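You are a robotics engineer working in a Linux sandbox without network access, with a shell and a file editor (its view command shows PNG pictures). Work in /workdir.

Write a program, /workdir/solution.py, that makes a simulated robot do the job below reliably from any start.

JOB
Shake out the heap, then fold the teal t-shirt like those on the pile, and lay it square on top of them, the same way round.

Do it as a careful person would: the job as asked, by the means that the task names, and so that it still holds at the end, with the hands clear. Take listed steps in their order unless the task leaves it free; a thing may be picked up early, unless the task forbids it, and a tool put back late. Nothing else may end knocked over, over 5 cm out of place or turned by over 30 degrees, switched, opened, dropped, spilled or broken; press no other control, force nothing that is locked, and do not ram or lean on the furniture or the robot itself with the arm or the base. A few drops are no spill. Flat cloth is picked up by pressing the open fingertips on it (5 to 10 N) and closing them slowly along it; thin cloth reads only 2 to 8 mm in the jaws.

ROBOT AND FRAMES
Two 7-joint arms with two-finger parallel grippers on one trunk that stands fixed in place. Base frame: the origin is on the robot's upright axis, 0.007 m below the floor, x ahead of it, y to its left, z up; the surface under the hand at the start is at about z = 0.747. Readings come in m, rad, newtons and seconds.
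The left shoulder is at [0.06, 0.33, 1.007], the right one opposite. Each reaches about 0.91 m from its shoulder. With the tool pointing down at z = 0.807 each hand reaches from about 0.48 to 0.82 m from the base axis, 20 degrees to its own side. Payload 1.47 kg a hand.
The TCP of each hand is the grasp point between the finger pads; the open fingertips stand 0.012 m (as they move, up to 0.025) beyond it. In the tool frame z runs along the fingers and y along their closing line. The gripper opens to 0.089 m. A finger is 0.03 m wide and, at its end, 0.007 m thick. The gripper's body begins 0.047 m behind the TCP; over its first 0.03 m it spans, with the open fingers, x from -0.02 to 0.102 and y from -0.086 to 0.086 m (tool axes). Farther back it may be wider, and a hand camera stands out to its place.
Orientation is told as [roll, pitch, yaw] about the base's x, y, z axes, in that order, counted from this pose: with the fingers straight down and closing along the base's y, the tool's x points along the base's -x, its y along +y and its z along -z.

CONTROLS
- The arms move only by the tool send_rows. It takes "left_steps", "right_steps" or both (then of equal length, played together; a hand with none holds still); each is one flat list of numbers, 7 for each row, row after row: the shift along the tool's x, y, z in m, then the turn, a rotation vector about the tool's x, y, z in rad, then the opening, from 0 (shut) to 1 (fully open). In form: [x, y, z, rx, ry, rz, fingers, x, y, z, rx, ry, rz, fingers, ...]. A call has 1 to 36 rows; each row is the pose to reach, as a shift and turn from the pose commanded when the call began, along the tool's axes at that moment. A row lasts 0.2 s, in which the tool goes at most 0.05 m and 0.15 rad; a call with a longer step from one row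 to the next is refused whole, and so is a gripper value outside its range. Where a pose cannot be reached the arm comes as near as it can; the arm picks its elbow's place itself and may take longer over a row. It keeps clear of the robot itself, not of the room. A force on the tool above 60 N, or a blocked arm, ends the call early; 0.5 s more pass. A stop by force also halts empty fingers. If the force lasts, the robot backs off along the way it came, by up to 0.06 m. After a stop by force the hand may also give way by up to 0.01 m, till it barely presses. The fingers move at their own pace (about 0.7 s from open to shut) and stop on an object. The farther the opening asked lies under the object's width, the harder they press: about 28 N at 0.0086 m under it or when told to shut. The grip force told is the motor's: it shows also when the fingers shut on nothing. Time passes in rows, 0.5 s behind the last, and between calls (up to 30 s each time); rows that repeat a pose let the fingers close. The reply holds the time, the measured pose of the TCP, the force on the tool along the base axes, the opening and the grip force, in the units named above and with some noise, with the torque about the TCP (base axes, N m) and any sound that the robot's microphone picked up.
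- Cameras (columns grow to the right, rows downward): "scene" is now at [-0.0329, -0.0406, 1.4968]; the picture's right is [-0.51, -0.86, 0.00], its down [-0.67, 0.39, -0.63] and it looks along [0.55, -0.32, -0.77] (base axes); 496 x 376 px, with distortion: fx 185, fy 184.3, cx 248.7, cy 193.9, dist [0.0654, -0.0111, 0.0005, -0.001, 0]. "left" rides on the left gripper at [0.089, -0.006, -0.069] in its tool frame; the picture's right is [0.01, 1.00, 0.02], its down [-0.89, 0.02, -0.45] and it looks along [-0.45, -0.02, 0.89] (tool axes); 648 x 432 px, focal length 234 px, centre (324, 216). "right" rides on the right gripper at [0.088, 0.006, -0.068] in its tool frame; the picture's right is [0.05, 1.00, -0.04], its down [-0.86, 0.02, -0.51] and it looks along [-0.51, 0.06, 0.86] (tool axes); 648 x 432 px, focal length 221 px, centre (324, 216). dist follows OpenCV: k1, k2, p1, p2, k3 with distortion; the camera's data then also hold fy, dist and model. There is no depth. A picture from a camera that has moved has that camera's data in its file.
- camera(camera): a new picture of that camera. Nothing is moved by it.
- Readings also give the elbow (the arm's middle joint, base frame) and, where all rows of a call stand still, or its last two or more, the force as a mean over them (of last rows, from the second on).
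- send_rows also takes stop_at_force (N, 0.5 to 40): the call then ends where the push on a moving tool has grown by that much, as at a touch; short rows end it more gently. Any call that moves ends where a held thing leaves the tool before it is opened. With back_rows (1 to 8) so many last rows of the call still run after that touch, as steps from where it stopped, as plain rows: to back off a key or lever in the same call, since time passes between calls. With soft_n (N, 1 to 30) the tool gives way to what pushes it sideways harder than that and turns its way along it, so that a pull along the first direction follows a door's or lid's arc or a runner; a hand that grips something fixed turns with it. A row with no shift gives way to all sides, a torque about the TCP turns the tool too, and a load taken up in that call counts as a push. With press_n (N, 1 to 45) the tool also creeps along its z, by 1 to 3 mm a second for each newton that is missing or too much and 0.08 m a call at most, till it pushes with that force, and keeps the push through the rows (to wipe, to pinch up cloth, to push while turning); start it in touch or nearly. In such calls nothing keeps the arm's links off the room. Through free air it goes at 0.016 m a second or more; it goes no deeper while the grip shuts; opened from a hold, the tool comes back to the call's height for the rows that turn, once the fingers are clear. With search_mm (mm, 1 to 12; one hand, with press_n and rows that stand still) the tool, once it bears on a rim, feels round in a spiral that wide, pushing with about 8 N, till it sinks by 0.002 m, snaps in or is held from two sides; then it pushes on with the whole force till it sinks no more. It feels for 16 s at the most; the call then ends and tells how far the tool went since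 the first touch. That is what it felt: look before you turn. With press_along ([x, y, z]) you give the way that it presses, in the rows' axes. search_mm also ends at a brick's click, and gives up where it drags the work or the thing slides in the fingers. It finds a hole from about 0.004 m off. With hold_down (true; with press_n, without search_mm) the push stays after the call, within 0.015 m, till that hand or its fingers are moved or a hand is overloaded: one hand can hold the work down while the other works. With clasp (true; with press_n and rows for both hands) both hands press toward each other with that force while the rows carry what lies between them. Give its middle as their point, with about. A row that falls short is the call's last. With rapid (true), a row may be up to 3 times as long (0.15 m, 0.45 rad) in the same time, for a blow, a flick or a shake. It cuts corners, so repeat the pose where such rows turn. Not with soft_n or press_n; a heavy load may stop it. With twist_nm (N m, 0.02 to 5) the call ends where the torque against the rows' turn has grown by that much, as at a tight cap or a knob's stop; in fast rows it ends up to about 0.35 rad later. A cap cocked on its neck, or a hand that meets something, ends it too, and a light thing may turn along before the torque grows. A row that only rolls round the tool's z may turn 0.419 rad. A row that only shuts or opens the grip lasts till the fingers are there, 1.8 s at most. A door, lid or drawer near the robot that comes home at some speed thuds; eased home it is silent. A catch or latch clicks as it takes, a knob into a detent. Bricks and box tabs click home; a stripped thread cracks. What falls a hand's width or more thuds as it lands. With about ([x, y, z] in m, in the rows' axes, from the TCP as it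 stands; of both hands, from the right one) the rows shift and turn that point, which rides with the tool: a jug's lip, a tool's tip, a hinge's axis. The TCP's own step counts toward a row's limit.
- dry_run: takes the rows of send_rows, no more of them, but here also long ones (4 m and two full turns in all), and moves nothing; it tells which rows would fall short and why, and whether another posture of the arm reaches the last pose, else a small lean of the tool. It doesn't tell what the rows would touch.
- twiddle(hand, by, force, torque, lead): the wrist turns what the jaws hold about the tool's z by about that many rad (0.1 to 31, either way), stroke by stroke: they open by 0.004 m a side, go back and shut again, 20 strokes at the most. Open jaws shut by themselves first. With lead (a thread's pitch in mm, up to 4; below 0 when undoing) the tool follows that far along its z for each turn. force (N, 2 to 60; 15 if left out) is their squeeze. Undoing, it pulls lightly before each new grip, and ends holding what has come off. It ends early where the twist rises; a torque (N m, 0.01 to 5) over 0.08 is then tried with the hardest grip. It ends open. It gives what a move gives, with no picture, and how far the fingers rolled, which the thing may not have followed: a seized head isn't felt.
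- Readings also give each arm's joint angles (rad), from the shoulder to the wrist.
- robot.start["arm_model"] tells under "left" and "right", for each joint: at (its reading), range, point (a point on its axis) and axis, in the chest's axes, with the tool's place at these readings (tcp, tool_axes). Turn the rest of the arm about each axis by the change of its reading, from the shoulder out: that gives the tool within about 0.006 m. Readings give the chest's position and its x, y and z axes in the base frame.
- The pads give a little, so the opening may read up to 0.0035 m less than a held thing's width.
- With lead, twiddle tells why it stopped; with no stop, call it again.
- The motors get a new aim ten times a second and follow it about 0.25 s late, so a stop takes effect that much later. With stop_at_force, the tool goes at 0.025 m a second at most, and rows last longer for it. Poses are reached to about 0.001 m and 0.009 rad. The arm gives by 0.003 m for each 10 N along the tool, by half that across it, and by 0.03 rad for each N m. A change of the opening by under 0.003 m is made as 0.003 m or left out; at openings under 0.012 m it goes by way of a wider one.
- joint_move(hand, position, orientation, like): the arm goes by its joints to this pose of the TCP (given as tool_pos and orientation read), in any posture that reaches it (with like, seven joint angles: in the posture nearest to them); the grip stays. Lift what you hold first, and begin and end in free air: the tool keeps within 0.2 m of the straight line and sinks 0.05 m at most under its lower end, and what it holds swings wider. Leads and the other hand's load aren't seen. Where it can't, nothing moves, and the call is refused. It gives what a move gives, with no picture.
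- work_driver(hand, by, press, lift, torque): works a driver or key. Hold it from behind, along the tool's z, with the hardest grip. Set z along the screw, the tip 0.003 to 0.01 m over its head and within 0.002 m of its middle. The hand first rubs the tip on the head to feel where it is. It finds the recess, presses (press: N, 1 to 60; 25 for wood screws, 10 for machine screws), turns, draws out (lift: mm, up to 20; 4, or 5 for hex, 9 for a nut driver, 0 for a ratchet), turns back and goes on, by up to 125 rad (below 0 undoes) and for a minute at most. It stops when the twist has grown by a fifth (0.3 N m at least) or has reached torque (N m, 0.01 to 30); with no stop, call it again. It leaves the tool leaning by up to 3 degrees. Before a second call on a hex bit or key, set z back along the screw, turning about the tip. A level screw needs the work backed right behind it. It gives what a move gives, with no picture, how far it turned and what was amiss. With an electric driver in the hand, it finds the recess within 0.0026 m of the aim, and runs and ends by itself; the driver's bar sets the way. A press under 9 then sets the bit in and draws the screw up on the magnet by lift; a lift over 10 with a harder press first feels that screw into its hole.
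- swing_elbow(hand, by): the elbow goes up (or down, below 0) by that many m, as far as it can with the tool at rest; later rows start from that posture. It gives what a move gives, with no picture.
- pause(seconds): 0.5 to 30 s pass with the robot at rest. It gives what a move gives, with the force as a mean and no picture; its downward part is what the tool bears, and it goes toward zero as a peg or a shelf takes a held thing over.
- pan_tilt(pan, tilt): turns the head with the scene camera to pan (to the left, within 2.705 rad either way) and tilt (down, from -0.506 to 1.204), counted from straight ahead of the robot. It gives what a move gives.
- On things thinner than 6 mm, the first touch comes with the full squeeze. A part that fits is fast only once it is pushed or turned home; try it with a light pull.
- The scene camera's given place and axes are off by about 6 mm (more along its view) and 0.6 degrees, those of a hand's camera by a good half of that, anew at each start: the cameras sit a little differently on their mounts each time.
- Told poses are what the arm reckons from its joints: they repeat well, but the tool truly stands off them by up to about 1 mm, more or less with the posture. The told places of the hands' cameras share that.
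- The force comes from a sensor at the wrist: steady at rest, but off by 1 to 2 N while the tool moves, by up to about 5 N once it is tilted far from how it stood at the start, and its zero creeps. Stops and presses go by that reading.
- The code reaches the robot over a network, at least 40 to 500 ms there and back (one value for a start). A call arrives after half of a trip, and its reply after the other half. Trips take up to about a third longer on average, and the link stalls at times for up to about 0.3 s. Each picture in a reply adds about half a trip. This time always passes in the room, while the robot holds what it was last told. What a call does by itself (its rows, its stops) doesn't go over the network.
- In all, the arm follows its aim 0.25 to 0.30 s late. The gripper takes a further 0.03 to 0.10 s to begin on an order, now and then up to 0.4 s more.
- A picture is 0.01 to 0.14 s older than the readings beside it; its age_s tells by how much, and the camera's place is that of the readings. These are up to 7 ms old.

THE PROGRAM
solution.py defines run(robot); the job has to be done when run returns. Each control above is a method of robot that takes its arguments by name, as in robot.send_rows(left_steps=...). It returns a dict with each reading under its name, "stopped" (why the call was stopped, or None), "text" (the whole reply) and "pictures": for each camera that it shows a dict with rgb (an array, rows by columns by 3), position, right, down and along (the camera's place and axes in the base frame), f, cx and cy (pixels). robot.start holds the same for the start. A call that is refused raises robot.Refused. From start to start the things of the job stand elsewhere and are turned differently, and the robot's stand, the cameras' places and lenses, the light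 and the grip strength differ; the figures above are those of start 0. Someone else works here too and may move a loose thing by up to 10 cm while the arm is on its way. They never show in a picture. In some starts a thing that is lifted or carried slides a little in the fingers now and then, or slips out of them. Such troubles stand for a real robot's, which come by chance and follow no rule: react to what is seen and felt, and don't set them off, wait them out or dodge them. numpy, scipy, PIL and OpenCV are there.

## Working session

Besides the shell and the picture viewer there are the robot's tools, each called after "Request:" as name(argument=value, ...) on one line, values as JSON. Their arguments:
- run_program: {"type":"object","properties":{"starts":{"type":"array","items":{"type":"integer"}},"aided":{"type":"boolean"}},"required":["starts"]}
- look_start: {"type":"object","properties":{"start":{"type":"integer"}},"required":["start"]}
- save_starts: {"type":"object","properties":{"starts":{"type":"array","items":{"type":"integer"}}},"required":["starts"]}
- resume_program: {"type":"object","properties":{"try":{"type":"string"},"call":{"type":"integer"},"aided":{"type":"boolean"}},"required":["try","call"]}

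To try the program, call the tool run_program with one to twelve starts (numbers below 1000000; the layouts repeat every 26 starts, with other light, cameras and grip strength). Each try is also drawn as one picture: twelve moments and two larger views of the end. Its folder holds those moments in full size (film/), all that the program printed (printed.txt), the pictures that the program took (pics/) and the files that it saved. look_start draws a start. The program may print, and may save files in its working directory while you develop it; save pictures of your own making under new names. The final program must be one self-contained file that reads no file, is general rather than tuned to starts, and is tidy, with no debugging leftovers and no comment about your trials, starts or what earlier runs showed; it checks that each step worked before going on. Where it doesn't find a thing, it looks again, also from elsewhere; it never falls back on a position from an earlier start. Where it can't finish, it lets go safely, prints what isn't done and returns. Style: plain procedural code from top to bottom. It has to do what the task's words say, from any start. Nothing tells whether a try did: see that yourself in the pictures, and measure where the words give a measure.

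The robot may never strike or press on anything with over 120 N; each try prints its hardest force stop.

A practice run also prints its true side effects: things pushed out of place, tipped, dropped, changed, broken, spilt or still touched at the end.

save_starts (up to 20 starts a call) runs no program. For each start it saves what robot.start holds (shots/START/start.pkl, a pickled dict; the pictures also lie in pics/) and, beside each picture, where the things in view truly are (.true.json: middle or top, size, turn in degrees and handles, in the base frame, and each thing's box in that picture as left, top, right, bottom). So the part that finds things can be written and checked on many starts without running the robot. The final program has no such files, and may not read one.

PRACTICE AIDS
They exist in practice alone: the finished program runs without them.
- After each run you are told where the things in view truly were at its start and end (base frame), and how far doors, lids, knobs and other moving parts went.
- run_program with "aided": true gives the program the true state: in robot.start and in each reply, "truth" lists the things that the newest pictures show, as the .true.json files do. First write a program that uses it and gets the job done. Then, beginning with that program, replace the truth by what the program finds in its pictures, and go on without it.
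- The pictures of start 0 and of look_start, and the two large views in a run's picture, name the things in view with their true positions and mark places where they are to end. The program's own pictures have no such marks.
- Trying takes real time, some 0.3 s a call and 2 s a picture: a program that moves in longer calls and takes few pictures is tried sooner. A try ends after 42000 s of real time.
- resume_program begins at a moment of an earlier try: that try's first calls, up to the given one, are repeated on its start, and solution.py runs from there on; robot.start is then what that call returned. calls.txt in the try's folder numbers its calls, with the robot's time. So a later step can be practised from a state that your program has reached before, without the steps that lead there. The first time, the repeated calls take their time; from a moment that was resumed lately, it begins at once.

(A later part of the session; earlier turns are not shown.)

```bash
cd /workdir && cat src/25_fit.py src/30_unfold.py
```

```text
# ---------------------------------------------------------------- the cut of a t-shirt
# In the shirt's own frame x runs from the hem to the collar and y across; the origin is the body's middle.

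HALF_CUT = np.array([(0.202, 0), (0.215, 0.052), (0.200, 0.066), (0.172, 0.140),
                     (0.115, 0.250), (0.030, 0.207), (0.043, 0.160), (-0.215, 0.157)])
CUT = np.vstack([HALF_CUT, HALF_CUT[:0:-1] * (1, -1)])
HEM_CORNERS, SLEEVE_TIPS, CUT_SHOULDERS = CUT[[7, 8]], CUT[[4, 11]], CUT[[3, 12]]
CUT_AT = from_cells(MAP_SHAPE[::-1]) / 2 + MAP_ORIGIN / 2
CUT_MASK = filled(CUT + CUT_AT)
CUT_DISTANCE = outside_of(CUT_MASK)
CUT_EDGE = outline(CUT_MASK)[::10] - CUT_AT
CUT_COLLAR = np.array([(np.interp(abs(y), *HALF_CUT[:4].T[::-1]), y) for y in np.linspace(-0.1, 0.1, 31)])
CUT_SIDES = np.array([(x, y) for x in np.linspace(-0.15, -0.02, 8) for y in (-0.158, 0.158)])
CUT_HEM = np.linspace((-0.215, -0.08), (-0.215, 0.08), 7)


def smooth_sample(field, points):
    return ndimage.map_coordinates(field, to_cells(points).T[::-1], order=1, mode="nearest")


def mirrored(points, crease):
    """How far points lie beyond a crease (normal's heading, offset), and their mirror images in it."""
    beyond = points @ ray(crease[0]) - crease[1]
    return beyond, points - 2 * beyond[..., None] * ray(crease[0])


def misfits(edge, outside, centre, angle, crease, read):
    """Distances between a seen outline and the cut, laid at `centre` and `angle` and folded over at `crease`."""
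    centre = np.asarray(centre)[..., None, :]
    beyond, image = mirrored(edge, crease)
    layers = [read(CUT_DISTANCE, turned(points - centre, -angle) + CUT_AT) for points in (edge, image)]
    model = turned(CUT_EDGE, angle) + centre
    over, image = mirrored(model, crease)
    sticking_out = read(outside, np.where(over[..., None] > 0, image, model))
    return np.concatenate([np.maximum(beyond, np.minimum(*layers)), sticking_out], -1)


def fit_creased(shirt):
    """The best match of the cut, folded over along one crease, to the shirt's outline."""
    edge = outline(shirt.mask)
    normals = np.radians(np.arange(0, 360, 3))
    offsets = edge @ ray(normals).T
    rims = np.percentile(offsets, 90, axis=0)
    straight = np.exp(-((offsets - rims) / 0.015) ** 2).sum(0)
    peaks = np.flatnonzero(straight == ndimage.maximum_filter1d(straight, 11, mode="wrap"))
    edge, outside = edge[::max(len(edge) // 80, 1)], distance_to(shirt.mask)
    centres = shirt.centre + np.dstack(np.meshgrid(*[np.linspace(-0.14, 0.14, 15)] * 2)).reshape(-1, 2)
    guesses = []
    for peak in peaks[np.argsort(-straight[peaks])[:4]]:
        crease = normals[peak], rims[peak]
        kept = centres[mirrored(centres, crease)[0] < 0.03]
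        for angle in np.radians(np.arange(0, 360, 10)):
            cost = np.abs(misfits(edge, outside, kept, angle, crease, sample)).mean(1)
            guesses.append((cost.min(), *kept[np.argmin(cost)], angle, *crease))
    fits = [optimize.least_squares(lambda p: misfits(edge, outside, p[:2], p[2], p[3:], smooth_sample), guess[1:],
                                   loss="soft_l1", f_scale=0.005, diff_step=1e-3, max_nfev=25)
            for guess in sorted(guesses)[:8]]
    best = min(fits, key=lambda fit: fit.cost)
    return SimpleNamespace(centre=best.x[:2], angle=wrap(best.x[2]), crease=best.x[3:], error=np.abs(best.fun).mean())


def fit_open(shirt, angle):
    """The cut laid onto an open shirt by its collar, which lies roughly toward `angle`, and by its sides."""
    outside = outside_of(shirt.mask)
    marks = np.vstack([CUT_COLLAR, CUT_SIDES])
    fits = [optimize.least_squares(lambda p: smooth_sample(outside, turned(marks, p[2]) + p[:2]),
                                   [*(shirt.centre + shift * left_of(ray(angle))), angle + turn],
                                   loss="soft_l1", f_scale=0.004)
            for shift in (-0.02, 0.02) for turn in (-0.1, 0.1)]
    best = min(fits, key=lambda fit: fit.cost)
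    return SimpleNamespace(centre=best.x[:2], angle=wrap(best.x[2]), crease=(0, 9), error=np.abs(best.fun).mean())


def placed(fit, points):
    """Where points of the cut lie on the table."""
    points = turned(points, fit.angle) + fit.centre
    over, image = mirrored(points, fit.crease)
    return np.where(over[..., None] > 0, image, points)



# ---------------------------------------------------------------- taking and letting go

def holds(job, *hands, least=0.00015):
    return all(job.gap[hand] == 0 and job.reply[hand + "_finger_gap"] > least for hand in hands)


def easy_yaw(hand, point, yaw):
    """Of the two yaws with the same closing line, the one in the middle of the wrist's range."""
    outward = heading(from_shoulder(hand, point))
    return outward + wrap(yaw - outward, np.pi)


def pinch_yaw(job, hand, point, yaw):
    """The yaw nearest to the wanted one at which the hand gets both fingertips down to a point."""
    yaws = yaw + np.linspace(0, wrap(heading(from_shoulder(hand, point)) - yaw), 16)
    return yaws[np.argmax(np.minimum(spare_on_table(job, hand, point, yaws, (-0.25, 0, 0.3, 0.6)), 0.018))]


def come_down(job, poses):
    if any(spare_reach(hand, fingertips(pose), pose[4:6]) < 0.008 for hand, pose in poses.items()):
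        log(job, "UNREACHABLE")  #D
        return False
    return glide(job, {hand: [lifted_clear(job, hand), *(within_reach(hand, changed(pose, (0, 0, rise)))
                                                         for rise in (0.1, 0.02, 0))] for hand, pose in poses.items()})


def pinch(job, poses, shift=(0, 0, 0)):
    """Press the open fingertips on the cloth and close them along it; tells whether all hands hold it."""
    parts = (0, 0, 0, *np.linspace(0, 1, 7), 1)
    if come_down(job, poses):
        play(job, {hand: [changed(pose, part * np.array(shift), (1 - part) * pose[6]) for part in parts]
                   for hand, pose in poses.items()}, press_n=7)
    return holds(job, *poses)


def let_go(job, hands, sweep, gap=0.03):
    """Open the fingers and draw them up out of the cloth, moving by `sweep` meanwhile."""
    stroke = ((0, 0), (0, 0), (0.4, 0.002), (0.8, 0.008), (1, 0.03), (1, 0.07))
    play(job, {hand: [within_reach(hand, changed(where(job, hand), (*(part * sweep), rise), gap))
                      for part, rise in stroke] for hand in hands})


def set_down(job):
    """Whatever went wrong: trail what is still held onto the free table, and clear both hands."""
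    holding, laid = [hand for hand in HANDS if holds(job, hand)][-1:], None
    for hand in HANDS:
        if hand not in holding:
            if job.gap[hand] < 0.03:
                play(job, {hand: [changed(where(job, hand), gap=0.04)] * 3})
            park(job, hand)
    for hand in holding:
        laid = lay_rope(job, hand)
        park(job, hand)
    return laid


# ---------------------------------------------------------------- both hands together
# A pair is the left and the right hand's point; its line runs from the first to the second.

def pair_at(middle, line, span):
    return np.stack([middle + side * span / 2 * ray(line) for side in (-1, 1)], -2)


def line_of(pair):
    return wrap(heading(pair[..., 1, :] - pair[..., 0, :]) + 1.4) - 1.4


def span_of(pair):
    return size(pair[..., 1, :] - pair[..., 0, :])


def hands_at(job):
    return np.array([fingertips(where(job, hand))[:2] for hand in HANDS])


def leans_for(pair):
    """Hands that work close together lean apart."""
    return np.clip((0.22 - span_of(pair)) / 0.065, 0, 1.6)[..., None] * (0.25, -0.09)


def both_at(job, pair, height, gap=0.0, roll=0.0, twists=(0, 0)):
    """The poses of both hands; in the air, hands that are one behind the other roll toward their own sides."""
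    line = line_of(pair)
    apart = (line - np.clip(line, -2.1, -0.8)) * min(3.5 * height, 0.55)
    return {hand: pose_at(job, hand, point, height, line + twist, gap, lean, roll + side * apart)
            for hand, side, point, twist, lean in zip(HANDS, (-1, 1), pair, twists, leans_for(pair))}


def carry(job, stations, twists=(0, 0), mover=glide, **options):
    poses = [both_at(job, *station, twists=twists) for station in stations]
    return mover(job, {hand: [both[hand] for both in poses] for hand in HANDS}, **options)


def arms_cost(pair):
    """A cost for wrists that come near the other arm, their own shoulder or the end of their turning range."""
    line = line_of(pair)
    wrists = pair - HAND_LENGTH * leans_for(pair)[..., None] * ray(line)[..., None, :]
    cost = 0
    for index, (hand, side) in enumerate(zip(HANDS, (-1, 1))):
        arm, other = from_shoulder(hand, wrists[..., index, :]), from_shoulder(hand, wrists[..., 1 - index, :])
        ahead, aside = np.moveaxis(turned(other, -heading(arm)), -1, 0)
        cost += excess(0.16 - side * aside - 0.5 * np.maximum(ahead - size(arm), 0), 0.04)
        cost += excess(0.29 - size(arm), 0.04) + excess(np.abs(line - heading(arm)) - 2.7, 0.2)
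    return cost + excess(0.14 - span_of(pair), 0.02)


def crowding(job, hand, points):
    """A cost for a hand on the table that, leaning as its reach demands, comes near an edge or another thing."""
    arm = from_shoulder(hand, points)
    overhang = 1.2 * arm * np.clip(size(arm)[..., None] - 0.70, 0, 0.14)
    clearance = np.minimum(*(sample(job.elbowroom, points - part * overhang) for part in (0.4, 1)))
    return excess(0.035 - sample(job.room, points), 0.02) + excess(0.1 - clearance, 0.04)


def stretch_cost(hand, points):
    stretch = size(from_shoulder(hand, points))
    return excess(stretch - 0.68, 0.15) ** 2 + excess(stretch - 0.83, 0.015)


def awkwardness(job, pair):
    """How hard it is to put both hands on the table at once; 1 is about the limit."""
    return arms_cost(pair) + sum(crowding(job, hand, points) + stretch_cost(hand, points)
                                 for hand, points in zip(HANDS, np.moveaxis(pair, -2, 0)))


# ---------------------------------------------------------------- shaking out

ROPE = 0.47
SHOW_AT, SHOW_HEIGHT = np.array([0.50, -0.22]), 0.54
HANG_ORIGIN = np.array([0.60, 0.0])
# Ways to lay the shirt down: beyond the hands (1) or on the robot's side of them (-1), how much farther than
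# the hands its lower end is to land (that takes a fling), and a cost for the risk that it lands badly.
LAYS = ((1, -0.02, 0), (-1, -0.02, 0), (1, 0.05, 1.5), (1, 0.11, 3))


def shake(job, *hands):
    poses = {hand: where(job, hand) for hand in hands}
    play(job, {hand: [changed(pose, (0, 0, -drop)) for drop in (0.1, 0.1, 0, 0, 0.1, 0.1, 0)]
               for hand, pose in poses.items()}, rapid=True)


def tip_of(shirt, score):
    """The best point of the outline, and the direction in which the cloth runs out to it."""
    edge = outline(shirt.mask)
    tip = edge[np.argmax(score(edge))]
    cloth = points_of(shirt.mask)
    return tip, unit(tip - cloth[size(cloth - tip) < 0.04].mean(0))


def grip_by(shirt, score):
    tip, out = tip_of(shirt, score)
    return tip - 0.018 * out


def plan_rope(job):
    """The start and heading of a free line on the table that begins within the left hand's reach."""
    def cost(plans):
        line = plans[:, None, :2] + np.linspace(0, ROPE + 0.04, 9)[:, None] * ray(plans[:, 2:])
        room = sample(job.room, line)
        lack = np.maximum([0.09, 0.11, 0.13, 0.14, 0.14, 0.14, 0.13, 0.1, 0.08] - room, 0).sum(1)
        left, right = size(from_shoulder("left", line[:, 0])), size(from_shoulder("right", line[:, -1]))
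        return (lack - 0.05 * room.mean(1) + 0.3 * np.maximum(left - 0.66, 0) + 3 * np.maximum(left - 0.76, 0)
                + np.maximum(right - 0.70, 0))

    plan = cheapest(cost, (0.25, -0.6, -2.1), (0.8, 0.3, -0.95))[1]
    return plan[:2], plan[2]


def lay_rope(job, hand, turn=0.0):
    """Lift what one hand holds, shake it out, and trail it onto the table with its lowest end first."""
    start, angle = plan_rope(job)
    length = ROPE if hand == "right" else 0.04
    poses = [pose_at(job, hand, start + along * length * ray(angle), height, angle + turn)
             for along, height in ((0.3, 0.60), (-0.06, 0.57), (0.02, 0.48), (0.5, 0.245), (1, 0.015))]
    glide(job, {hand: [lifted_clear(job, hand), poses[0]]})
    if holds(job, hand):
        shake(job, hand)
    laid = holds(job, hand) and glide(job, {hand: poses[1:]})
    let_go(job, [hand], 0.02 * ray(angle))
    job.shirt_at = start + ray(angle) * length / 2
    return SimpleNamespace(along=ray(angle), out=np.zeros(2), way=0) if laid and hand == "right" else None


def bare_pairs(fit):
    """The hem's corners and the sleeves' tips, where both lie bare in a fitted shape, each with its name."""
    found = []
    for in_cut, name in ((HEM_CORNERS, "hem"), (SLEEVE_TIPS, "sleeves")):
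        over, image = mirrored(turned(in_cut, fit.angle) + fit.centre, fit.crease)
        covered = sample(CUT_DISTANCE, turned(image - fit.centre, -fit.angle) + CUT_AT) < 0.01
        if not (covered & (np.abs(over) > 0.04)).any():
            found += [(placed(fit, in_cut[::order]), name) for order in (1, -1)]
    return found


def choose_hold(job, shirt, fit, wanted):
    """The best two places to take a recognised shape by and their name, if any are within reach."""
    options = [(np.inf, None, None)]
    for guesses, name in bare_pairs(fit):
        pair = np.array([grip_by(shirt, lambda edge: 0.9 * edge @ unit(guess - shirt.centre) - size(edge - guess))
                         for guess in guesses])
        if awkwardness(job, pair) < 1.5:
            options.append(((name != wanted) + 0.5 * awkwardness(job, pair), pair, name))
    return min(options, key=lambda option: option[0])[1:]


def choose_ends(job, shirt, laid, shortest):
    """Two places to take an unknown shape by: both ends of a rope, or else one end and what hung lowest."""
    left, low, right = (grip_by(shirt, lambda edge: edge @ toward)
                        for toward in (-laid.along - 0.4 * laid.out, laid.out, laid.along - 0.4 * laid.out))
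    pairs = np.array([(left, low), (low, right)] if laid.way else [(left, right)])
    spans = span_of(pairs) * (awkwardness(job, pairs) < 1.5)
    log(job, "ROPE", *span_of(pairs), awkwardness(job, pairs))  #D
    return (pairs[np.argmax(spans)], "ends") if spans.max() > shortest else (None, None)


def hanging_view(job):
    """The shirt between the hands, drawn onto the upright plane through them, their middle at HANG_ORIGIN."""
    picture = job.robot.camera(camera="scene")["pictures"]["scene"]
    log_photo(job, "scene", picture)  #D
    middle = np.mean([fingertips(where(job, hand)) for hand in HANDS], axis=0)
    flat = map_points() - HANG_ORIGIN
    points = middle + flat @ [[*ray(line_of(hands_at(job))), 0], [0, 0, 1]]
    colours, seen = redraw(picture, points)
    sight = points - picture["position"]
    drop = job.table + PILE_HEIGHT - picture["position"][2]
    behind = picture["position"] + sight * drop / np.minimum(sight[..., 2:], -1e-3)
    seen &= ~sample(grown(job.pile.mask, 0.02), behind[..., :2])
    seen &= (flat[..., 1] < 0.06) & (points[..., 2] > job.table)
    surely_cloth = teal(colours) & (size(flat + (0, 0.07)) < 0.07)
    cast = np.median(colours[surely_cloth], axis=0) / TEAL if surely_cloth.any() else 1
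    found = pieces(opened(teal(colours / cast, 0.07) & seen, 0.006), 0.015)
    if not found:
        return None
    mask = found[0]
    for piece in pieces(print_in(colours, ndimage.binary_fill_holes(~opened(~mask, 0.04)))):
        if found[0][grown(piece, 0.026) & ~grown(piece, 0.016)].mean() > 0.5:
            mask = mask | grown(piece, 0.016)
    mask = ndimage.binary_fill_holes(mask)
    return SimpleNamespace(mask=mask, colours=colours, print=print_in(colours, mask), centre=points_of(mask).mean(0))


def plan_lay(job, shape, span, lay, next_step):
    """The cost of laying the hanging shirt down, and the middle and line of the hands at the end of that.

    `shape` is given along the hands' line from its middle, and by depth under it.
    """
    way, gain, risk = lay
    depth, inner = shape[:, 1].max(), shape.mean(0) + 0.45 * (shape[::2] - shape.mean(0))

    def cost(plans):
        def at(points):
            return plans[:, None, :2] + turned(points * (1, way), plans[:, 2:])

        end, start = (at(np.array([(-span / 2, out), (span / 2, out)])) for out in (-0.028, depth - gain))
        total = excess(0.035 - sample(job.room, at(shape)), 0.012).mean(1)
        total += excess(0.025 - sample(job.gangway, at(np.vstack([shape, inner]))), 0.0035).mean(1)
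        for index, hand in enumerate(HANDS):
            total += crowding(job, hand, 0.95 * end[:, index] + 0.05 * start[:, index])
            for pair, limit, strain in ((end, 0.85, 3), (start, 0.88, 1)):
                stretch = size(from_shoulder(hand, pair[:, index]))
                total += 500 * np.maximum(stretch - limit, 0) + strain * np.maximum(stretch - 0.72, 0)
        return total + arms_cost(end) + arms_cost(start) + next_step(at) + 0.1 * (plans[:, 2] + np.pi / 2) ** 2

    least, plan = cheapest(cost, (0.2, -0.7, -2.5), (0.85, 0.2, -0.5))
    return least + risk, plan[:2], plan[2], way, gain


def lay_out(job, shape, twists, face_down, stake, next_step, strict=False):
    """Trail the shirt from both hands onto the table, with a fling where the arms are too short for that.

    It goes the way that is `face_down` unless the other costs less by `stake`: then that way, or if `strict` none.
    """
    span, depth = span_of(hands_at(job)) - 0.012, shape[:, 1].max()
    plans = [plan_lay(job, shape, span, (way, gain, risk + stake * (way != face_down)), next_step)
             for way, gain, risk in LAYS]
    cost, end, line, way, gain = min(plans, key=lambda plan: plan[0])
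    log(job, "LAY", cost, end, line, "way", way, "gain", gain, "depth", depth, "span", span, np.array([p[0] for p in plans]))  #D
    if strict and way != face_down:
        return None
    out = way * left_of(ray(line))
    job.shirt_at = end + out * depth / 2

    def stations(*steps):
        return [(pair_at(end + out * ahead, line, span), height) for ahead, height in steps]

    far, high = depth - gain, depth + 0.07
    if gain > 0:
        back = max(far - 0.3, -0.03)
        laid = carry(job, stations((back, high)), twists) and carry(job, stations(
            (0.7 * back + 0.3 * far, high), (0.3 * back + 0.7 * far, high), (far, high - 0.02),
            (far - 0.01, high - 0.14), (0.8 * far, max(high - 0.26, 0.08)), (0.6 * far, max(high - 0.37, 0.06)),
            (0.42 * far, max(high - 0.48, 0.045)), (0.26 * far, 0.025), (0.12 * far, 0.015), (0.03 * far, 0.012),
            (0, 0.01)), twists, play, rapid=True)
    else:
        laid = carry(job, stations((far - 0.03, high), (far, depth + 0.025), (depth - 0.085, depth - 0.04),
                                   (depth / 2 - 0.045, depth / 2), (-0.015, 0.01)), twists)
    if not laid:
        return None
    let_go(job, HANDS, -0.03 * out)
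    park(job, "left")
    return SimpleNamespace(along=ray(line), out=out, way=way)


def hold_up(job, pair, slack, taut):
    """Lift the shirt with both hands, stretch and shake it; returns the view of it and the hands' twists."""
    line = line_of(pair)
    twists = [pinch_yaw(job, hand, point, line) - line for hand, point in zip(HANDS, pair)]
    if pinch(job, both_at(job, pair, 0.008, 0.04, twists=twists)):
        carry(job, [(pair_at(pair.mean(0), line, span_of(pair) - 0.02), 0.1),
                    (pair_at(SHOW_AT, -np.pi / 2, slack), SHOW_HEIGHT)], twists)
    if holds(job, *HANDS):
        carry(job, [(pair_at(SHOW_AT, -np.pi / 2, taut), SHOW_HEIGHT)], twists, stop_at_force=1.5)
    if holds(job, *HANDS):
        shake(job, *HANDS)
    return holds(job, *HANDS) and hanging_view(job), twists


def spread(job, pair, way):
    """Shake the shirt out by two far ends, and lay it down so that better holds come within reach."""
    hanging, twists = hold_up(job, pair, span_of(pair) - 0.03, span_of(pair) + 0.12)
    if not hanging:
        return None
    fit = fit_creased(hanging)
    log(job, "HANG span", span_of(hands_at(job)), "open", area(hanging.mask) / area(CUT_MASK), "error", fit.error, "print", area(hanging.print), [w for _, w in bare_pairs(fit)])  #D
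    log_map(job, "hang", hanging.colours, [hanging.mask, hanging.print], [HANG_ORIGIN], [placed(fit, CUT_EDGE)])  #D

    def next_hold(at):
        return np.min([(name != "hem") + 4 * np.tanh(awkwardness(job, at((points - HANG_ORIGIN) * (1, -1))) / 3)
                       for points, name in bare_pairs(fit)] or [0], axis=0)

    face_down = 1 if area(hanging.print) > 0.0004 else way or -1
    hem_is_next = any(name == "hem" for _, name in bare_pairs(fit))
    return lay_out(job, (outline(hanging.mask)[::16] - HANG_ORIGIN) * (1, -1), twists,
                   face_down, 2.5 * hem_is_next, next_hold)


def hung_by_hem(points):
    """Where points of the cut hang under the hem's middle; the sleeves droop."""
    return np.column_stack([np.clip(points[:, 1], -0.21, 0.21), points[:, 0] + 0.195])


def spread_by_hem(job, pair, way):
    """Shake the shirt out by its hem and lay it on its face, the way that is known or that its print shows."""
    hanging, twists = hold_up(job, pair, min(span_of(pair), 0.25), 0.32)
    if not hanging:
        return None
    log(job, "HANG span", span_of(hands_at(job)), "open", area(hanging.mask) / area(CUT_MASK), "print", area(hanging.print))  #D
    log_map(job, "hang", hanging.colours, [hanging.mask, hanging.print], [HANG_ORIGIN])  #D

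    def side_folds(at):
        stretch = size(from_shoulder("right", at(hung_by_hem(np.vstack([HEM_CORNERS, SLEEVE_TIPS])))))
        return (excess(stretch - 0.72, 0.08) + excess(0.28 - stretch, 0.06)).sum(1)

    way = way or (1 if area(hanging.print) > 0.0004 else -1)
    return lay_out(job, hung_by_hem(CUT_EDGE[::2]), twists, way, 2.5, side_folds, strict=True)


def time_left(job):
    return PATIENCE - job.reply["t"]


def leeway_of(job):
    """The factor on all tolerances, which widen a little as the time runs out."""
    return np.interp(time_left(job), (400, 1800), (1.35, 1))


def lies_open(job, shirt, fit):
    """Whether the shirt lies whole from collar to hem, with its sides spread out."""
    outside = outside_of(shirt.mask)
    flaws = [np.abs(sample(outside, placed(fit, marks))).max() / limit
             for marks, limit in ((CUT_COLLAR, 0.015), (CUT_SHOULDERS, 0.022), (CUT_SIDES, 0.03), (CUT_HEM, 0.03))]
    log(job, "OPEN?", np.array(flaws), "error", fit.error, "print", area(shirt.print))  #D
    return max(flaws) < leeway_of(job)


def choose_tip(job, shirt, along):
    """The bit of cloth that sticks out most, away from both ends of its length; its direction and prominence."""
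    core = distance_to(opened(shirt.mask, min(0.05, 0.8 * depth_in(shirt.mask).max())))
    ends = [] if along is None else np.percentile(outline(shirt.mask) @ along, (0, 100))

    def prominence(edge):
        cost = 2 * np.maximum(0.05 - sample(job.room, edge), 0)
        cost += np.maximum(np.abs(size(from_shoulder("right", edge)) - 0.53) - 0.26, 0)
        for end, keep_off in zip(ends, (0.06, 0.11)):
            cost += np.maximum(keep_off - np.abs(edge @ along - end), 0)
        return sample(core, edge) - cost

    tip, out = tip_of(shirt, lambda edge: prominence(edge) + edge @ job.random.normal(0, 0.03, 2))
    return tip, out, prominence(tip)


def dangle(job, shirt, step, laid):
    """Shake the shirt out by one bit of it and lay it down at full length; returns the bit's name, and how it lies."""
    tip, out, prominence = choose_tip(job, shirt, laid and laid.along)
    if laid and (step in (None, "flank") or step == "tip" and prominence < 0.035):
        step, (tip, out) = "end", tip_of(shirt, lambda edge: -edge @ laid.along)
    else:
        step = "flank" if step in ("tip", "end") else "tip"
    log(job, "SINGLE", step, tip, prominence)  #D
    yaw = pinch_yaw(job, "right", tip, easy_yaw("right", tip, heading(out)))
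    taken = pinch(job, {"right": pose_at(job, "right", tip - 0.018 * out, 0.008, yaw, 0.045)})
    return step, taken and lay_rope(job, "right", np.pi * (ray(yaw) @ out < 0))


def shake_out(job, laid):
    """Work from the heap to a shirt that lies open on its face; returns the view of it and the fitted cut.

    Dangling brings a corner to each end, spreading by those shows both sleeves, and spreading by them the hem.
    """
    step, dangles, guesses = None, 0, 0
    while time_left(job) > 0:
        shirt = find_shirt(job)
        pair, hold, way = None, None, None
        if step == "hem":
            fit, face_up = fit_open(shirt, heading(laid.out)), area(shirt.print) > 0.0004
            log_map(job, "flat", shirt.colours, [shirt.mask], [], [placed(fit, CUT_EDGE)])  #D
            if lies_open(job, shirt, fit) and not face_up:
                return shirt, fit
            if fit.error < 0.008:
                pair, hold = choose_hold(job, shirt, fit, "sleeves")
                way = laid.way * (-1) ** (int(face_up) + (hold == "sleeves"))
        if laid and laid.way and not hold and area(shirt.mask) > 0.47 * area(CUT_MASK):
            fit = fit_creased(shirt)
            log(job, "CREASED", fit.error, [(w, round(float(awkwardness(job, p)), 1)) for p, w in bare_pairs(fit)])  #D
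            if fit.error < job.random.uniform(0.008, 0.012):
                pair, hold = choose_hold(job, shirt, fit, "hem")
        if laid and not hold and guesses < 3:
            pair, hold = choose_ends(job, shirt, laid, np.interp(dangles, (0, 1, 6), (0.25, 0.41, 0.35)))
        if hold:
            log(job, "PAIR", repr(hold), pair.ravel())  #D
            step, laid = hold, (spread_by_hem if hold == "hem" else spread)(job, pair, way)
        else:
            step, laid = dangle(job, shirt, step, laid)
        dangles, guesses = (0, guesses + (hold == "ends")) if hold else (dangles + 1, 0)
        if not laid:
            step, laid = None, set_down(job)
    raise Unfinished("the t-shirt is not folded: it would not come to lie neatly")
```

```bash
cd /workdir && cat src/40_fold.py src/90_run.py
```

```text
# ---------------------------------------------------------------- folding

def turn_over(job, tip, out, crease, zone):
    """Carry the edge at `tip` over a crease to its mirror image, and draw it on till `zone` is free of cloth."""
    bite, gap = 0.028 + np.clip(0.04 - sample(job.gangway, tip), 0, 0.035), 0.04
    held = tip - bite * out
    beyond = max(mirrored(held, crease)[0], 0.015)
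    target = held - 2 * beyond * ray(crease[0])
    turn = 2 * wrap(crease[0] - heading(out))
    yaw = pinch_yaw(job, "right", tip, easy_yaw("right", held, heading(left_of(out)) + turn / 2) - turn / 2)
    route = []
    for phase in np.linspace(0, np.pi, 9)[1:]:
        part = (1 - np.cos(phase)) / 2
        height = 0.004 + 0.012 * part + beyond * (0.4 * np.sin(phase) + 0.9 * min(part, 1 - part))
        route.append(pose_at(job, "right", held + part * (target - held), height, yaw + part * turn, lean=0.2 * part))
    done = (pinch(job, {"right": pose_at(job, "right", held + out * gap / 2, 0.008, yaw, gap)}, (*(-out * gap / 2), 0))
            and glide(job, {"right": route}) and holds(job, "right"))
    view = done and shirt_in(job, photo(job, "right"), 0.008)
    if view:
        left_over = sample(view.mask, zone).mean() * size(zone[0, -1] - zone[0, 0])
        pull = min(1.6 * left_over, job.pile.width - 0.01 - bite - beyond)
        log(job, "PULL", left_over, pull, "beyond", beyond)  #D
        log_map(job, "pull", view.colours, [view.mask], [target], [zone[:, 0]])  #D
        if pull > 0.005:
            glide(job, {"right": [pose_at(job, "right", target - pull * ray(crease[0]), 0.016, yaw + turn)]}, 0.02)
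    let_go(job, ["right"], -0.03 * ray(crease[0]) * done)


def fold_sides(job, shirt, fit):
    """Fold each side onto the back, first near its hem and then by its sleeve; returns the view of the strip."""
    along = ray(fit.angle)
    hem = sample(distance_to(shirt.mask), placed(fit, CUT_HEM)).mean() + CUT_HEM[0, 0]
    for side in (1, -1):
        across = side * left_of(along)
        for station, slant, wider in ((hem + 0.05, 0, 0.002), (0.08, 0.17, -0.005)):
            normal, half = heading(across - slant * along), job.pile.width / 2 + wider
            crease = (normal, placed(fit, (station, side * half)) @ ray(normal))
            zone = placed(fit, [[(station + x, side * y) for y in np.linspace(half, half + 0.06, 60)]
                                for x in np.linspace(-0.04, 0.04, 10)])
            for least in (0.02, 0.032):
                tip, out = tip_of(shirt, lambda edge: edge @ across - np.abs((edge - fit.centre) @ along - station))
                log(job, "SIDE", side, station, mirrored(tip, crease)[0])  #D
                if mirrored(tip, crease)[0] < least:
                    break
                out = ray(normal + (station > 0) * np.clip(wrap(heading(out) - normal), -0.45, 0.45))
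                turn_over(job, tip, out, crease, zone)
                shirt = find_shirt(job, 0.45)
    return shirt


def on_table(box, points):
    return box.centre + turned(points, box.angle)


def in_box(box, points):
    return turned(points - box.centre, -box.angle)


def box_of(shirt, angle):
    """The rectangle of a folded shirt whose collar lies roughly toward `angle`, and the cloth in its frame."""
    edge = outline(shirt.mask)
    angle += wrap(np.radians(cv2.minAreaRect(edge.astype(np.float32))[2]) - angle, np.pi / 2)
    box = squared_up(shirt.mask, angle)
    box.cloth, box.print = in_box(box, points_of(shirt.mask)), in_box(box, points_of(shirt.print))
    return box


def find_box(job, angle):
    return box_of(find_shirt(job, 0.45, 0.014), angle)


def end_of(cloth, end, lanes):
    """How far the cloth, in a box's frame, reaches in each lane toward the collar (1) or away from it (-1)."""
    return np.array([np.max(end * cloth[np.abs(cloth[:, 1] - lane) < 0.004, 0], initial=0) for lane in lanes])


def collar_grips(box, bite):
    """Two points inside the corners beside the collar, in the box's frame."""
    along, across = box.cloth.T
    sides = np.percentile(across[np.abs(along - box.length / 2 + 0.045) < 0.015], (98, 2))
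    edges = end_of(box.cloth, 1, sides + (-0.016, 0.016))
    lanes = sides.mean() + max(np.ptp(sides) / 2 - 0.016, 0.069) * np.array([1, -1])
    return np.column_stack([np.minimum(edges, edges.min() + 0.006) - bite, lanes])


def closeness_cost(job, pair):
    """How hard it is for the hands to work side by side, leaning apart; 1 is about the limit."""
    line = line_of(pair)
    left_back = pair[..., :1, :] + turned([(-0.07, y) for y in (-0.09, -0.03, 0.03, 0.09)], line[..., None])
    cost = awkwardness(job, pair) + excess(0.022 - sample(job.elbowroom, left_back).min(-1), 0.01)
    for index, (hand, leans) in enumerate(zip(HANDS, ((0.3, 0.5, 0.7), (-0.1, 0)))):
        cost += excess(0.03 - spare_on_table(job, hand, pair[..., index, :], line, leans), 0.015)
    return cost


def stance_cost(job, pair):
    """How hard it is to pinch two neighbouring corners."""
    return closeness_cost(job, pair) + excess(np.abs(line_of(pair) + 1.25) - 0.4, 0.45)


def slid(box, plans, points, part=1.0):
    """Where points of a box get to in a slide, whose plan holds the shift, the turn and the right hand's place."""
    return box.centre + part * plans[..., None, :2] + turned(points, box.angle + part * plans[..., 2:3])


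def sliding_hands(box, plans, part):
    return slid(box, plans, plans[..., None, 3:] * [[-1], [1]] * (1 + min(0.08 * part, 0.02)), part)


def plan_slide(job, box, effort, hands):
    """The cost and plan of the best slide; one hand alone can shift the box, but not turn it."""
    half = np.array([box.length, box.width]) / 2
    rim = np.array([spot for x in (-1, -0.5, 0, 0.5) for spot in ((x, 1), (1, -x), (-x, -1), (-1, x))]) * half
    inner = np.abs(half - (0.028, 0.019))

    def cost(plans):
        left_to_do = effort(lambda points: slid(box, plans, points))
        total = np.minimum(left_to_do, 6) + 2.5 * np.log1p(left_to_do) + size(plans[:, :2])
        for part, margin in ((0.3, 0.005), (0.7, 0.005), (1, 0.045)):
            total += excess(margin - sample(job.gangway, slid(box, plans, rim, part)).min(1), 0.012)
            total += excess(-0.005 - sample(job.room, slid(box, plans, rim, part)).min(1), 0.025)
        if hands == 1:
            return total + 1
        strain = np.max([closeness_cost(job, sliding_hands(box, plans, part)) for part in (0, 0.3, 0.7, 1)], axis=0)
        fingers = np.abs(plans[:, 3:]) + 0.025 * np.abs(left_of(ray(heading(plans[:, 3:]))))
        total += excess(fingers - inner, 0.004).sum(1) - 2 * size(plans[:, 3:]) / half[0]
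        return total + strain + excess(strain - 0.9, 0.25) + 0.2 * np.abs(plans[:, 2])

    limits = np.array([0.25, 0.3, *(hands - 1) * np.array([1.9, *inner])])
    return cheapest(cost, -limits, limits)


def sliding_poses(job, box, plan, part):
    pair = sliding_hands(box, plan, part)
    if plan[3:].any():
        return both_at(job, pair, 0.01, 0.05)
    return {"right": pose_at(job, "right", pair[1], 0.01, easy_yaw("right", box.centre, box.angle + np.pi / 2), 0.085)}


def bring_to_hand(job, box, effort):
    """Slide a folded shirt under the fingertips till it lies well for the next step; returns its box."""
    for slides in range(5):
        plan = min((plan_slide(job, box, effort, hands) for hands in (1, 2)), key=lambda slide: slide[0])[1]
        now, then = (effort(lambda points: slid(box, plan, points, part)) for part in (0, 1))
        log(job, "AIM", now, then, box.centre, box.angle, box.length, box.width, plan, np.array([awkwardness(job, sliding_hands(box, plan, part)) for part in (0, 0.5, 1)]))  #D
        if now < 1.2 * then + 1.8 + 0.4 * slides:
            break
        rows = int(max((size(plan[:2]) + abs(plan[2]) * size(plan[3:])) / 0.02, abs(plan[2]) / 0.09)) + 2
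        poses = [sliding_poses(job, box, plan, part) for part in np.linspace(0, 1, rows)]
        pressed = come_down(job, poses[0]) and play(job, {hand: [poses[0][hand]] * 7 for hand in poses[0]}, press_n=4)
        if pressed:
            glide(job, {hand: [where(job, hand) + both[hand] - poses[0][hand] for both in poses] for hand in poses[0]},
                  press_n=4)
        turn = pressed * (job.yaw["right"] - poses[0]["right"][3])
        glide(job, {hand: [lifted_clear(job, hand)] for hand in poses[0]})
        park(job, "left")
        job.shirt_at = box.centre + pressed * plan[:2]
        box = find_box(job, box.angle + turn)
    return box


def pat(job, box, spots, height):
    """Press a folded shirt flat at spots in its frame."""
    yaw = easy_yaw("right", box.centre, box.angle + np.pi / 2)
    poses = [pose_at(job, "right", spot, height, pinch_yaw(job, "right", spot, yaw), 0.03)
             for spot in on_table(box, spots)]
    if come_down(job, {"right": poses[0]}):
        glide(job, {"right": [changed(pose, (0, 0, rise)) for pose in poses for rise in (0.05, 0.05, 0, 0, 0.05)][3:]})


def beyond_box(box, points):
    """How far points in a box's frame stick out of it."""
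    return (np.abs(points) - (box.length / 2, box.width / 2)).max()


def is_neat(job, box, length):
    """Whether a folded shirt is square, of the wanted size, and has nothing sticking out."""
    flaws = (abs(box.length - length) / (0.08 * length), abs(box.width - job.pile.width - 0.004) / 0.021,
             beyond_box(box, box.cloth) / 0.012, (1 - area(box.mask) / (box.length * box.width)) / 0.13)
    log(job, "NEAT?", np.array(flaws), box.length, box.width)  #D
    return max(flaws) < leeway_of(job)


def print_is_in_place(job, printed):
    """Whether the print's points, in a packet's frame, lie where the pile has them."""
    log(job, "PRINT?", len(printed) and printed.mean(0) - in_box(job.pile, job.pile.print_at))  #D
    return len(printed) and all(np.abs(printed.mean(0) - in_box(job.pile, job.pile.print_at)) < (0.04, 0.022))


def corner_pair(station, order):
    """Points near both sides of a folded shirt; with order 1 the left hand's is on its left, seen toward the collar."""
    return np.array([(station, 0.07), (station, -0.07)])[::order]


def corners_are_up(job, box, grips):
    """Whether each hand's camera sees bare table where its corner lay."""
    for hand, (station, lane) in zip(HANDS, grips):
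        patch = np.dstack(np.meshgrid(station + np.linspace(-0.014, 0.012, 12), lane * np.linspace(0.6, 1.2, 12)))
        colours, seen = redraw(photo(job, hand), np.insert(on_table(box, patch), 2, job.table + 0.004, axis=-1))
        log(job, "UP?", hand, (teal(colours) & seen).mean(), seen.mean())  #D
        if (teal(colours) & seen).mean() > 0.25:
            return False
    return True


def brush_off(job, out):
    """Let go with both hands, and stroke the pinched edge flat toward `out`."""
    stroke = ((0.008, 0, 0.016), (0.015, 0, 0.03), *((way, 0, 0.03) for way in np.linspace(0.015, 0.065, 5)),
              *((0.07, rise, 0.03) for rise in (0.01, 0.035, 0.07)))
    play(job, {hand: [within_reach(hand, changed(where(job, hand), (*(way * out), rise), gap))
                      for way, rise, gap in stroke] for hand in HANDS})
    park(job, "left")


def take_corners(job, box, order, bite, roll):
    """Pinch and raise the corners beside the collar, farther in after each miss; returns the box, grips and bite."""
    for bite in bite + np.array([0, 0.008, 0.016]):
        out, gap = ray(box.angle), bite + 0.015
        grips = collar_grips(box, bite)[::order]
        taken = on_table(box, grips)
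        pinch(job, both_at(job, taken + out * gap / 2, 0.005, gap, -roll * order), -np.append(out, roll) * gap / 2)
        if holds(job, *HANDS, least=0.0012):
            if carry(job, [(taken - 0.07 * out, 0.07)]) and corners_are_up(job, box, grips):
                return box, grips, bite
            carry(job, [(taken, 0.012)])
        let_go(job, HANDS, 0.035 * out)
        park(job, "left")
        box = find_box(job, box.angle)
    return None, None, None


def halving_effort(job, at, order, pull):
    """How hard it is to take the collar's end of a strip, draw the strip on by `pull` and fold it in half."""
    taken, pulled, crease, landed = (at(corner_pair(station, order))
                                     for station in (0.18, 0.18 + pull, pull, pull - 0.185))
    tight = (excess(0.04 - sample(job.room, crease), 0.015) + excess(0.05 - sample(job.gangway, pulled), 0.02)
             + excess(0.22 - size(from_shoulder("right", pulled)), 0.025)).sum(-1)
    return (stance_cost(job, taken) + excess(size(from_shoulder("left", pulled[..., 0, :])) - 0.83, 0.02)
            + awkwardness(job, landed) + tight + 3 * pull)


def arch(start, end, first, last):
    """Stations on the bow in which a fold is carried from one pair to another, between two angles of it."""
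    radius = size(end - start).mean() / 2
    return [(start + (end - start) * (1 - np.cos(phase)) / 2, 0.013 + 0.92 * radius * np.sin(phase))
            for phase in np.linspace(first, last, 5)]


def halve(job, strip):
    """Fold the collar's end onto the hem with both hands; returns the packet's box, or None.

    The strip is first drawn along if the arms need that, and the hem is looked at from the top of the fold.
    """
    ways = [(order, pull) for order in (1, -1) for pull in (0, 0.03, 0.06, 0.09, 0.12)]
    strip = bring_to_hand(job, strip, lambda at: np.min([halving_effort(job, at, *way) for way in ways], axis=0))
    order, pull = min(ways, key=lambda way: halving_effort(job, lambda points: on_table(strip, points), *way))
    if not is_neat(job, strip, 2 * job.pile.length):
        take_back(job, strip, 0.008)
        return None
    strip, grips, bite = take_corners(job, strip, order, 0.029, 0.07)
    if not strip:
        return None
    out, lanes = ray(strip.angle), np.linspace(-0.06, 0.06, 9)
    hem = np.median(end_of(strip.cloth, -1, lanes))
    middle = (bite + 0.013 - hem, np.median(strip.cloth[strip.cloth[:, 0] < 0.06 - hem, 1]))
    start, end = (on_table(strip, pair) + pull * out for pair in (grips, middle + (grips - grips.mean(0)) * (-1, 1)))
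    draw = [(start + 0.01 * out, 0.06)] if pull else []
    raised = carry(job, draw + arch(start, end, 0.9, 1.6), step=0.035) and holds(job, *HANDS)
    view = raised and shirt_in(job, photo(job, "right"), 0.01)
    if not view:
        return None
    drawn = hem - np.median(end_of(in_box(strip, points_of(view.mask)), -1, lanes))
    log(job, "HALVE", order, pull, drawn, start.ravel(), end.ravel())  #D
    log_map(job, "halve", view.colours, [view.mask, strip.mask], end)  #D
    start, end = np.array([start, end]) + np.clip(drawn - pull, -0.08, 0.05) * out
    if not (carry(job, arch(start, end, 2.0, np.pi), step=0.035) and holds(job, *HANDS)):
        return None
    brush_off(job, -out)
    job.shirt_at = end.mean(0) + 0.08 * out
    return find_box(job, heading(-out))


def hangs_together(job, hang):
    """Whether no layer has dropped out of the packet that hangs between the hands."""
    hanging = hanging_view(job)
    sag = HANG_ORIGIN[1] - outline(hanging.mask)[:, 1].min() - hang if hanging else 0
    log(job, "TOGETHER?", sag, hanging and area(hanging.mask), hanging and area(hanging.print))  #D
    hanging and log_map(job, "packet", hanging.colours, [hanging.mask], [HANG_ORIGIN, HANG_ORIGIN - (0, hang)])  #D
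    return holds(job, *HANDS) and sag < 0.07


def turning_way(start, end):
    """Stations from one to another that keep the hands equally far apart."""
    way = np.linspace(*([*pair.mean(0), line_of(pair), height] for pair, height in (start, end)), 6)
    return [(pair_at(np.array(middle), line, span_of(start[0])), height) for *middle, line, height in way]


def sideways_miss(job, packet):
    """How far to the left of its place over the pile the left hand's camera sees the held packet's print."""
    colours, seen = from_above(photo(job, "left"), job.table + FINAL_HEIGHT + 0.012)
    seen &= grown(job.pile.mask, 0.04)
    cloth = teal(colours) & seen
    prints = pieces(print_in(colours, hull(cloth) & seen), 0.0005) if cloth.any() else []
    log(job, "MISS?", prints and in_box(job.pile, points_of(prints[0]).mean(0)) - packet.print.mean(0))  #D
    return in_box(job.pile, points_of(prints[0]))[:, 1].mean() - packet.print[:, 1].mean() if prints else 0.0


def trail_onto_pile(job, packet, grips, hang, station):
    """Lay the hanging packet on the pile, lower end first, and anew with a better aim if it lands askew."""
    end, angle, way = on_table(job.pile, grips + (0.004, 0)), job.pile.angle, [station]
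    for allowed in (0.009, 0.013, np.inf):
        down = [(end - back * hang * ray(angle), PILE_HEIGHT + rise * hang)
                for back, rise in ((1.2, 1.4), (1.05, 1.03), (0.6, 0.72), (0.22, 0.38), (0.05, 0.23))]
        if not (carry(job, way[:-1] + turning_way(way[-1], down[0])) and carry(job, down[1:], step=0.03)
                and holds(job, *HANDS)):
            return False
        miss = sideways_miss(job, packet)
        if abs(miss) < allowed:
            break
        turn = np.clip(miss / 0.18, -0.15, 0.15)
        end, angle, way = end.mean(0) + turned(end - end.mean(0), turn), angle + turn, down[-2::-1]
    return carry(job, [(end, PILE_HEIGHT + 0.02)], step=0.02)


def stack(job, packet):
    """Lift the packet by the corners beside its collar and lay it on the pile; returns its box, or None."""
    order = 1 if abs(wrap(job.pile.angle - 0.4)) < 1.52 else -1
    packet = bring_to_hand(job, packet, lambda at: stance_cost(job, at(corner_pair(0.09, order))))
    if not (is_neat(job, packet, job.pile.length + 0.003) and print_is_in_place(job, packet.print)):
        take_back(job, packet, 0.008)
        return None
    packet, grips, _ = take_corners(job, packet, order, 0.04, 0.15)
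    if not packet or not len(packet.print):
        return None
    taken, out, hang = on_table(packet, grips), ray(packet.angle), packet.length / 2 + grips[:, 0].mean()
    shown = pair_at(SHOW_AT, -np.pi / 2, span_of(taken)), SHOW_HEIGHT
    up = [(taken - 0.3 * hang * out, 0.7 * hang), *turning_way((taken - 0.7 * hang * out, hang + 0.15), shown)]
    if not (carry(job, up) and hangs_together(job, hang) and trail_onto_pile(job, packet, grips, hang, shown)):
        return None
    brush_off(job, ray(job.pile.angle))
    pat(job, job.pile, [(x, y) for x in (0.065, 0, -0.065) for y in (-0.055, 0, 0.055)], PILE_HEIGHT + 0.016)
    return packet


def shows_collar(colours, box):
    """Whether the collar's dark seam runs as an unbroken bow through the middle of a folded shirt's end."""
    light = cv2.GaussianBlur(np.log(colours[..., 1] + 5), (0, 0), 0.6)
    bow = ray(np.linspace(-1.2, 1.2, 40))

    def cost(plans):
        seam = plans[:, None, 2:4] * ((1, 0) - bow)
        inside, on, outside = (sample(light, on_table(box, plans[:, None, :2] + turned(seam - step * bow, plans[:, 4:])))
                               for step in (-0.005, 0, 0.005))
        return np.clip((on - np.minimum(inside, outside)) / 0.03, -1, 1).mean(1)

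    log(None, "COLLAR?", cheapest(cost, (0.015, -0.02, 0.04, 0.036, -0.25), (0.08, 0.02, 0.065, 0.062, 0.25)))  #D
    return cheapest(cost, (0.015, -0.02, 0.04, 0.036, -0.25), (0.08, 0.02, 0.065, 0.062, 0.25))[0] < -0.7


def lies_on_pile(job, packet):
    """Whether the pile is as square as before, and shows the packet's print and collar in their places."""
    before, picture = job.pile, look(job, job.pile.centre, 0.45)
    after = pile_in(job, picture, before.centre, FINAL_HEIGHT)
    if not after:
        return False
    overhang = beyond_box(before, in_box(before, outline(after.mask)))
    shift = np.abs(in_box(before, after.print_at) - packet.print.mean(0)).max()
    log(job, "ONPILE?", np.array([overhang, area(after.mask) / area(before.mask)]), in_box(before, after.print_at) - packet.print.mean(0))  #D
    return (shows_collar(from_above(picture, job.table + FINAL_HEIGHT)[0], before)
            and max(overhang / 0.018, shift / 0.017) < leeway_of(job))


def take_back(job, box, height):
    """Pinch a badly folded shirt by its top layers, to begin again with it."""
    spot = on_table(box, (0.2 * box.length, 0))
    yaw = pinch_yaw(job, "right", spot, easy_yaw("right", spot, box.angle + np.pi / 2))
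    for gap in (0.035, 0.06):
        if pinch(job, {"right": pose_at(job, "right", spot, height, yaw, gap)}):
            break


def run(robot):
    job = SimpleNamespace(robot=robot, reply=robot.start, table=NOMINAL_TABLE, random=np.random.default_rng(0),
                          lens_shift=dict.fromkeys(HANDS, np.zeros(3)), yaw=dict.fromkeys(HANDS, 0.0),
                          gap=dict.fromkeys(HANDS, FULL_GAP))
    job.mount = camera_mount(job, "right")
    try:
        for hand in HANDS:
            unwind(job, hand, rest_pose(hand))
        job.reply = robot.pan_tilt(pan=float(heading(SHOW_AT)), tilt=0.65)
        survey(job)
        laid = None
        while True:
            shirt, fit = shake_out(job, laid)
            packet = halve(job, box_of(fold_sides(job, shirt, fit), fit.angle))
            packet = packet and stack(job, packet)
            if packet and lies_on_pile(job, packet):
                break
            if packet and time_left(job) < 300:
                raise Unfinished("the t-shirt does not lie square on the pile")
            if packet:
                take_back(job, job.pile, FINAL_HEIGHT + 0.003)
            laid = set_down(job)
    except (Unfinished, robot.Refused) as trouble:
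        print("Not done:", trouble)
    set_down(job)
```

```bash
cd /workdir && ls runs | tail -40 && for r in runs/03[3-6]*; do echo $r; grep -h -E "MISS\?|ONPILE" $r/printed.txt | cut -c1-120; done 2>/dev/null | head -150; cat dev/ed.py; cat dev/names.py
```

```text
033_start190
033_start191
033_start192
033_start193
034_start208
034_start209
034_start210
034_start211
034_start212
034_start213
034_start214
034_start215
034_start216
034_start217
034_start218
034_start220
035_start234
035_start235
035_start236
035_start237
035_start239
035_start240
035_start241
035_start242
035_start243
035_start244
035_start245
035_start246
036_start13
036_start14
036_start15
036_start16
036_start17
036_start18
036_start19
036_start20
036_start21
036_start22
036_start23
036_start24
runs/033_start182
runs/033_start183
runs/033_start184
runs/033_start185
runs/033_start186
runs/033_start187
runs/033_start188
runs/033_start189
runs/033_start190
runs/033_start191
runs/033_start192
runs/033_start193
runs/034_start208
runs/034_start209
runs/034_start210
runs/034_start211
runs/034_start212
runs/034_start213
runs/034_start214
runs/034_start215
runs/034_start216
runs/034_start217
runs/034_start218
runs/034_start220
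runs/035_start234
runs/035_start235
runs/035_start236
runs/035_start237
runs/035_start239
runs/035_start240
runs/035_start241
runs/035_start242
runs/035_start243
runs/035_start244
runs/035_start245
runs/035_start246
runs/036_start13
runs/036_start14
runs/036_start15
runs/036_start16
runs/036_start17
runs/036_start18
runs/036_start19
runs/036_start20
runs/036_start21
runs/036_start22
runs/036_start23
runs/036_start24
import re
def sub(f,a,b,n=1):
    f='/workdir/src/'+f if '/' not in f else f
    s=open(f).read(); assert a in s,(f,a); assert n==0 or s.count(a)==n,(f,a,s.count(a)); open(f,'w').write(s.replace(a,b))
def fn(name,new):
    """replace the top-level function `name` wherever it is in src/"""
    import glob
    for f in sorted(glob.glob('/workdir/src/*.py')):
        s=open(f).read()
        m=re.search(r'^def %s\(.*?(?=^\S|\Z)'%name,s+'',re.S|re.M)
        if m:
            old=m.group(0); tail=old[len(old.rstrip('\n')):]
            open(f,'w').write(s.replace(old,new.strip('\n')+tail if new.strip() else '')); return
    raise KeyError(name)
import symtable, builtins, ast, re
s=open('/workdir/solution.py').read(); top=symtable.symtable(s,'s','exec')
known={x.get_name() for x in top.get_symbols() if x.is_assigned() or x.is_imported() or x.is_namespace()}
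def walk(t):
    for x in t.get_symbols():
        n=x.get_name()
        if x.is_global() and x.is_referenced() and n not in known and not hasattr(builtins,n): print('UNDEFINED',t.get_name(),n)
    for c in t.get_children(): walk(c)
walk(top)
for n in known:
    if len(re.findall(r'\b%s\b'%n,s))<2: print('unused',n)
for k,l in enumerate(s.split('\n')):
    if len(l)>120 and not l.endswith('#D') and 'import time as' not in s: print('long',k+1)
```

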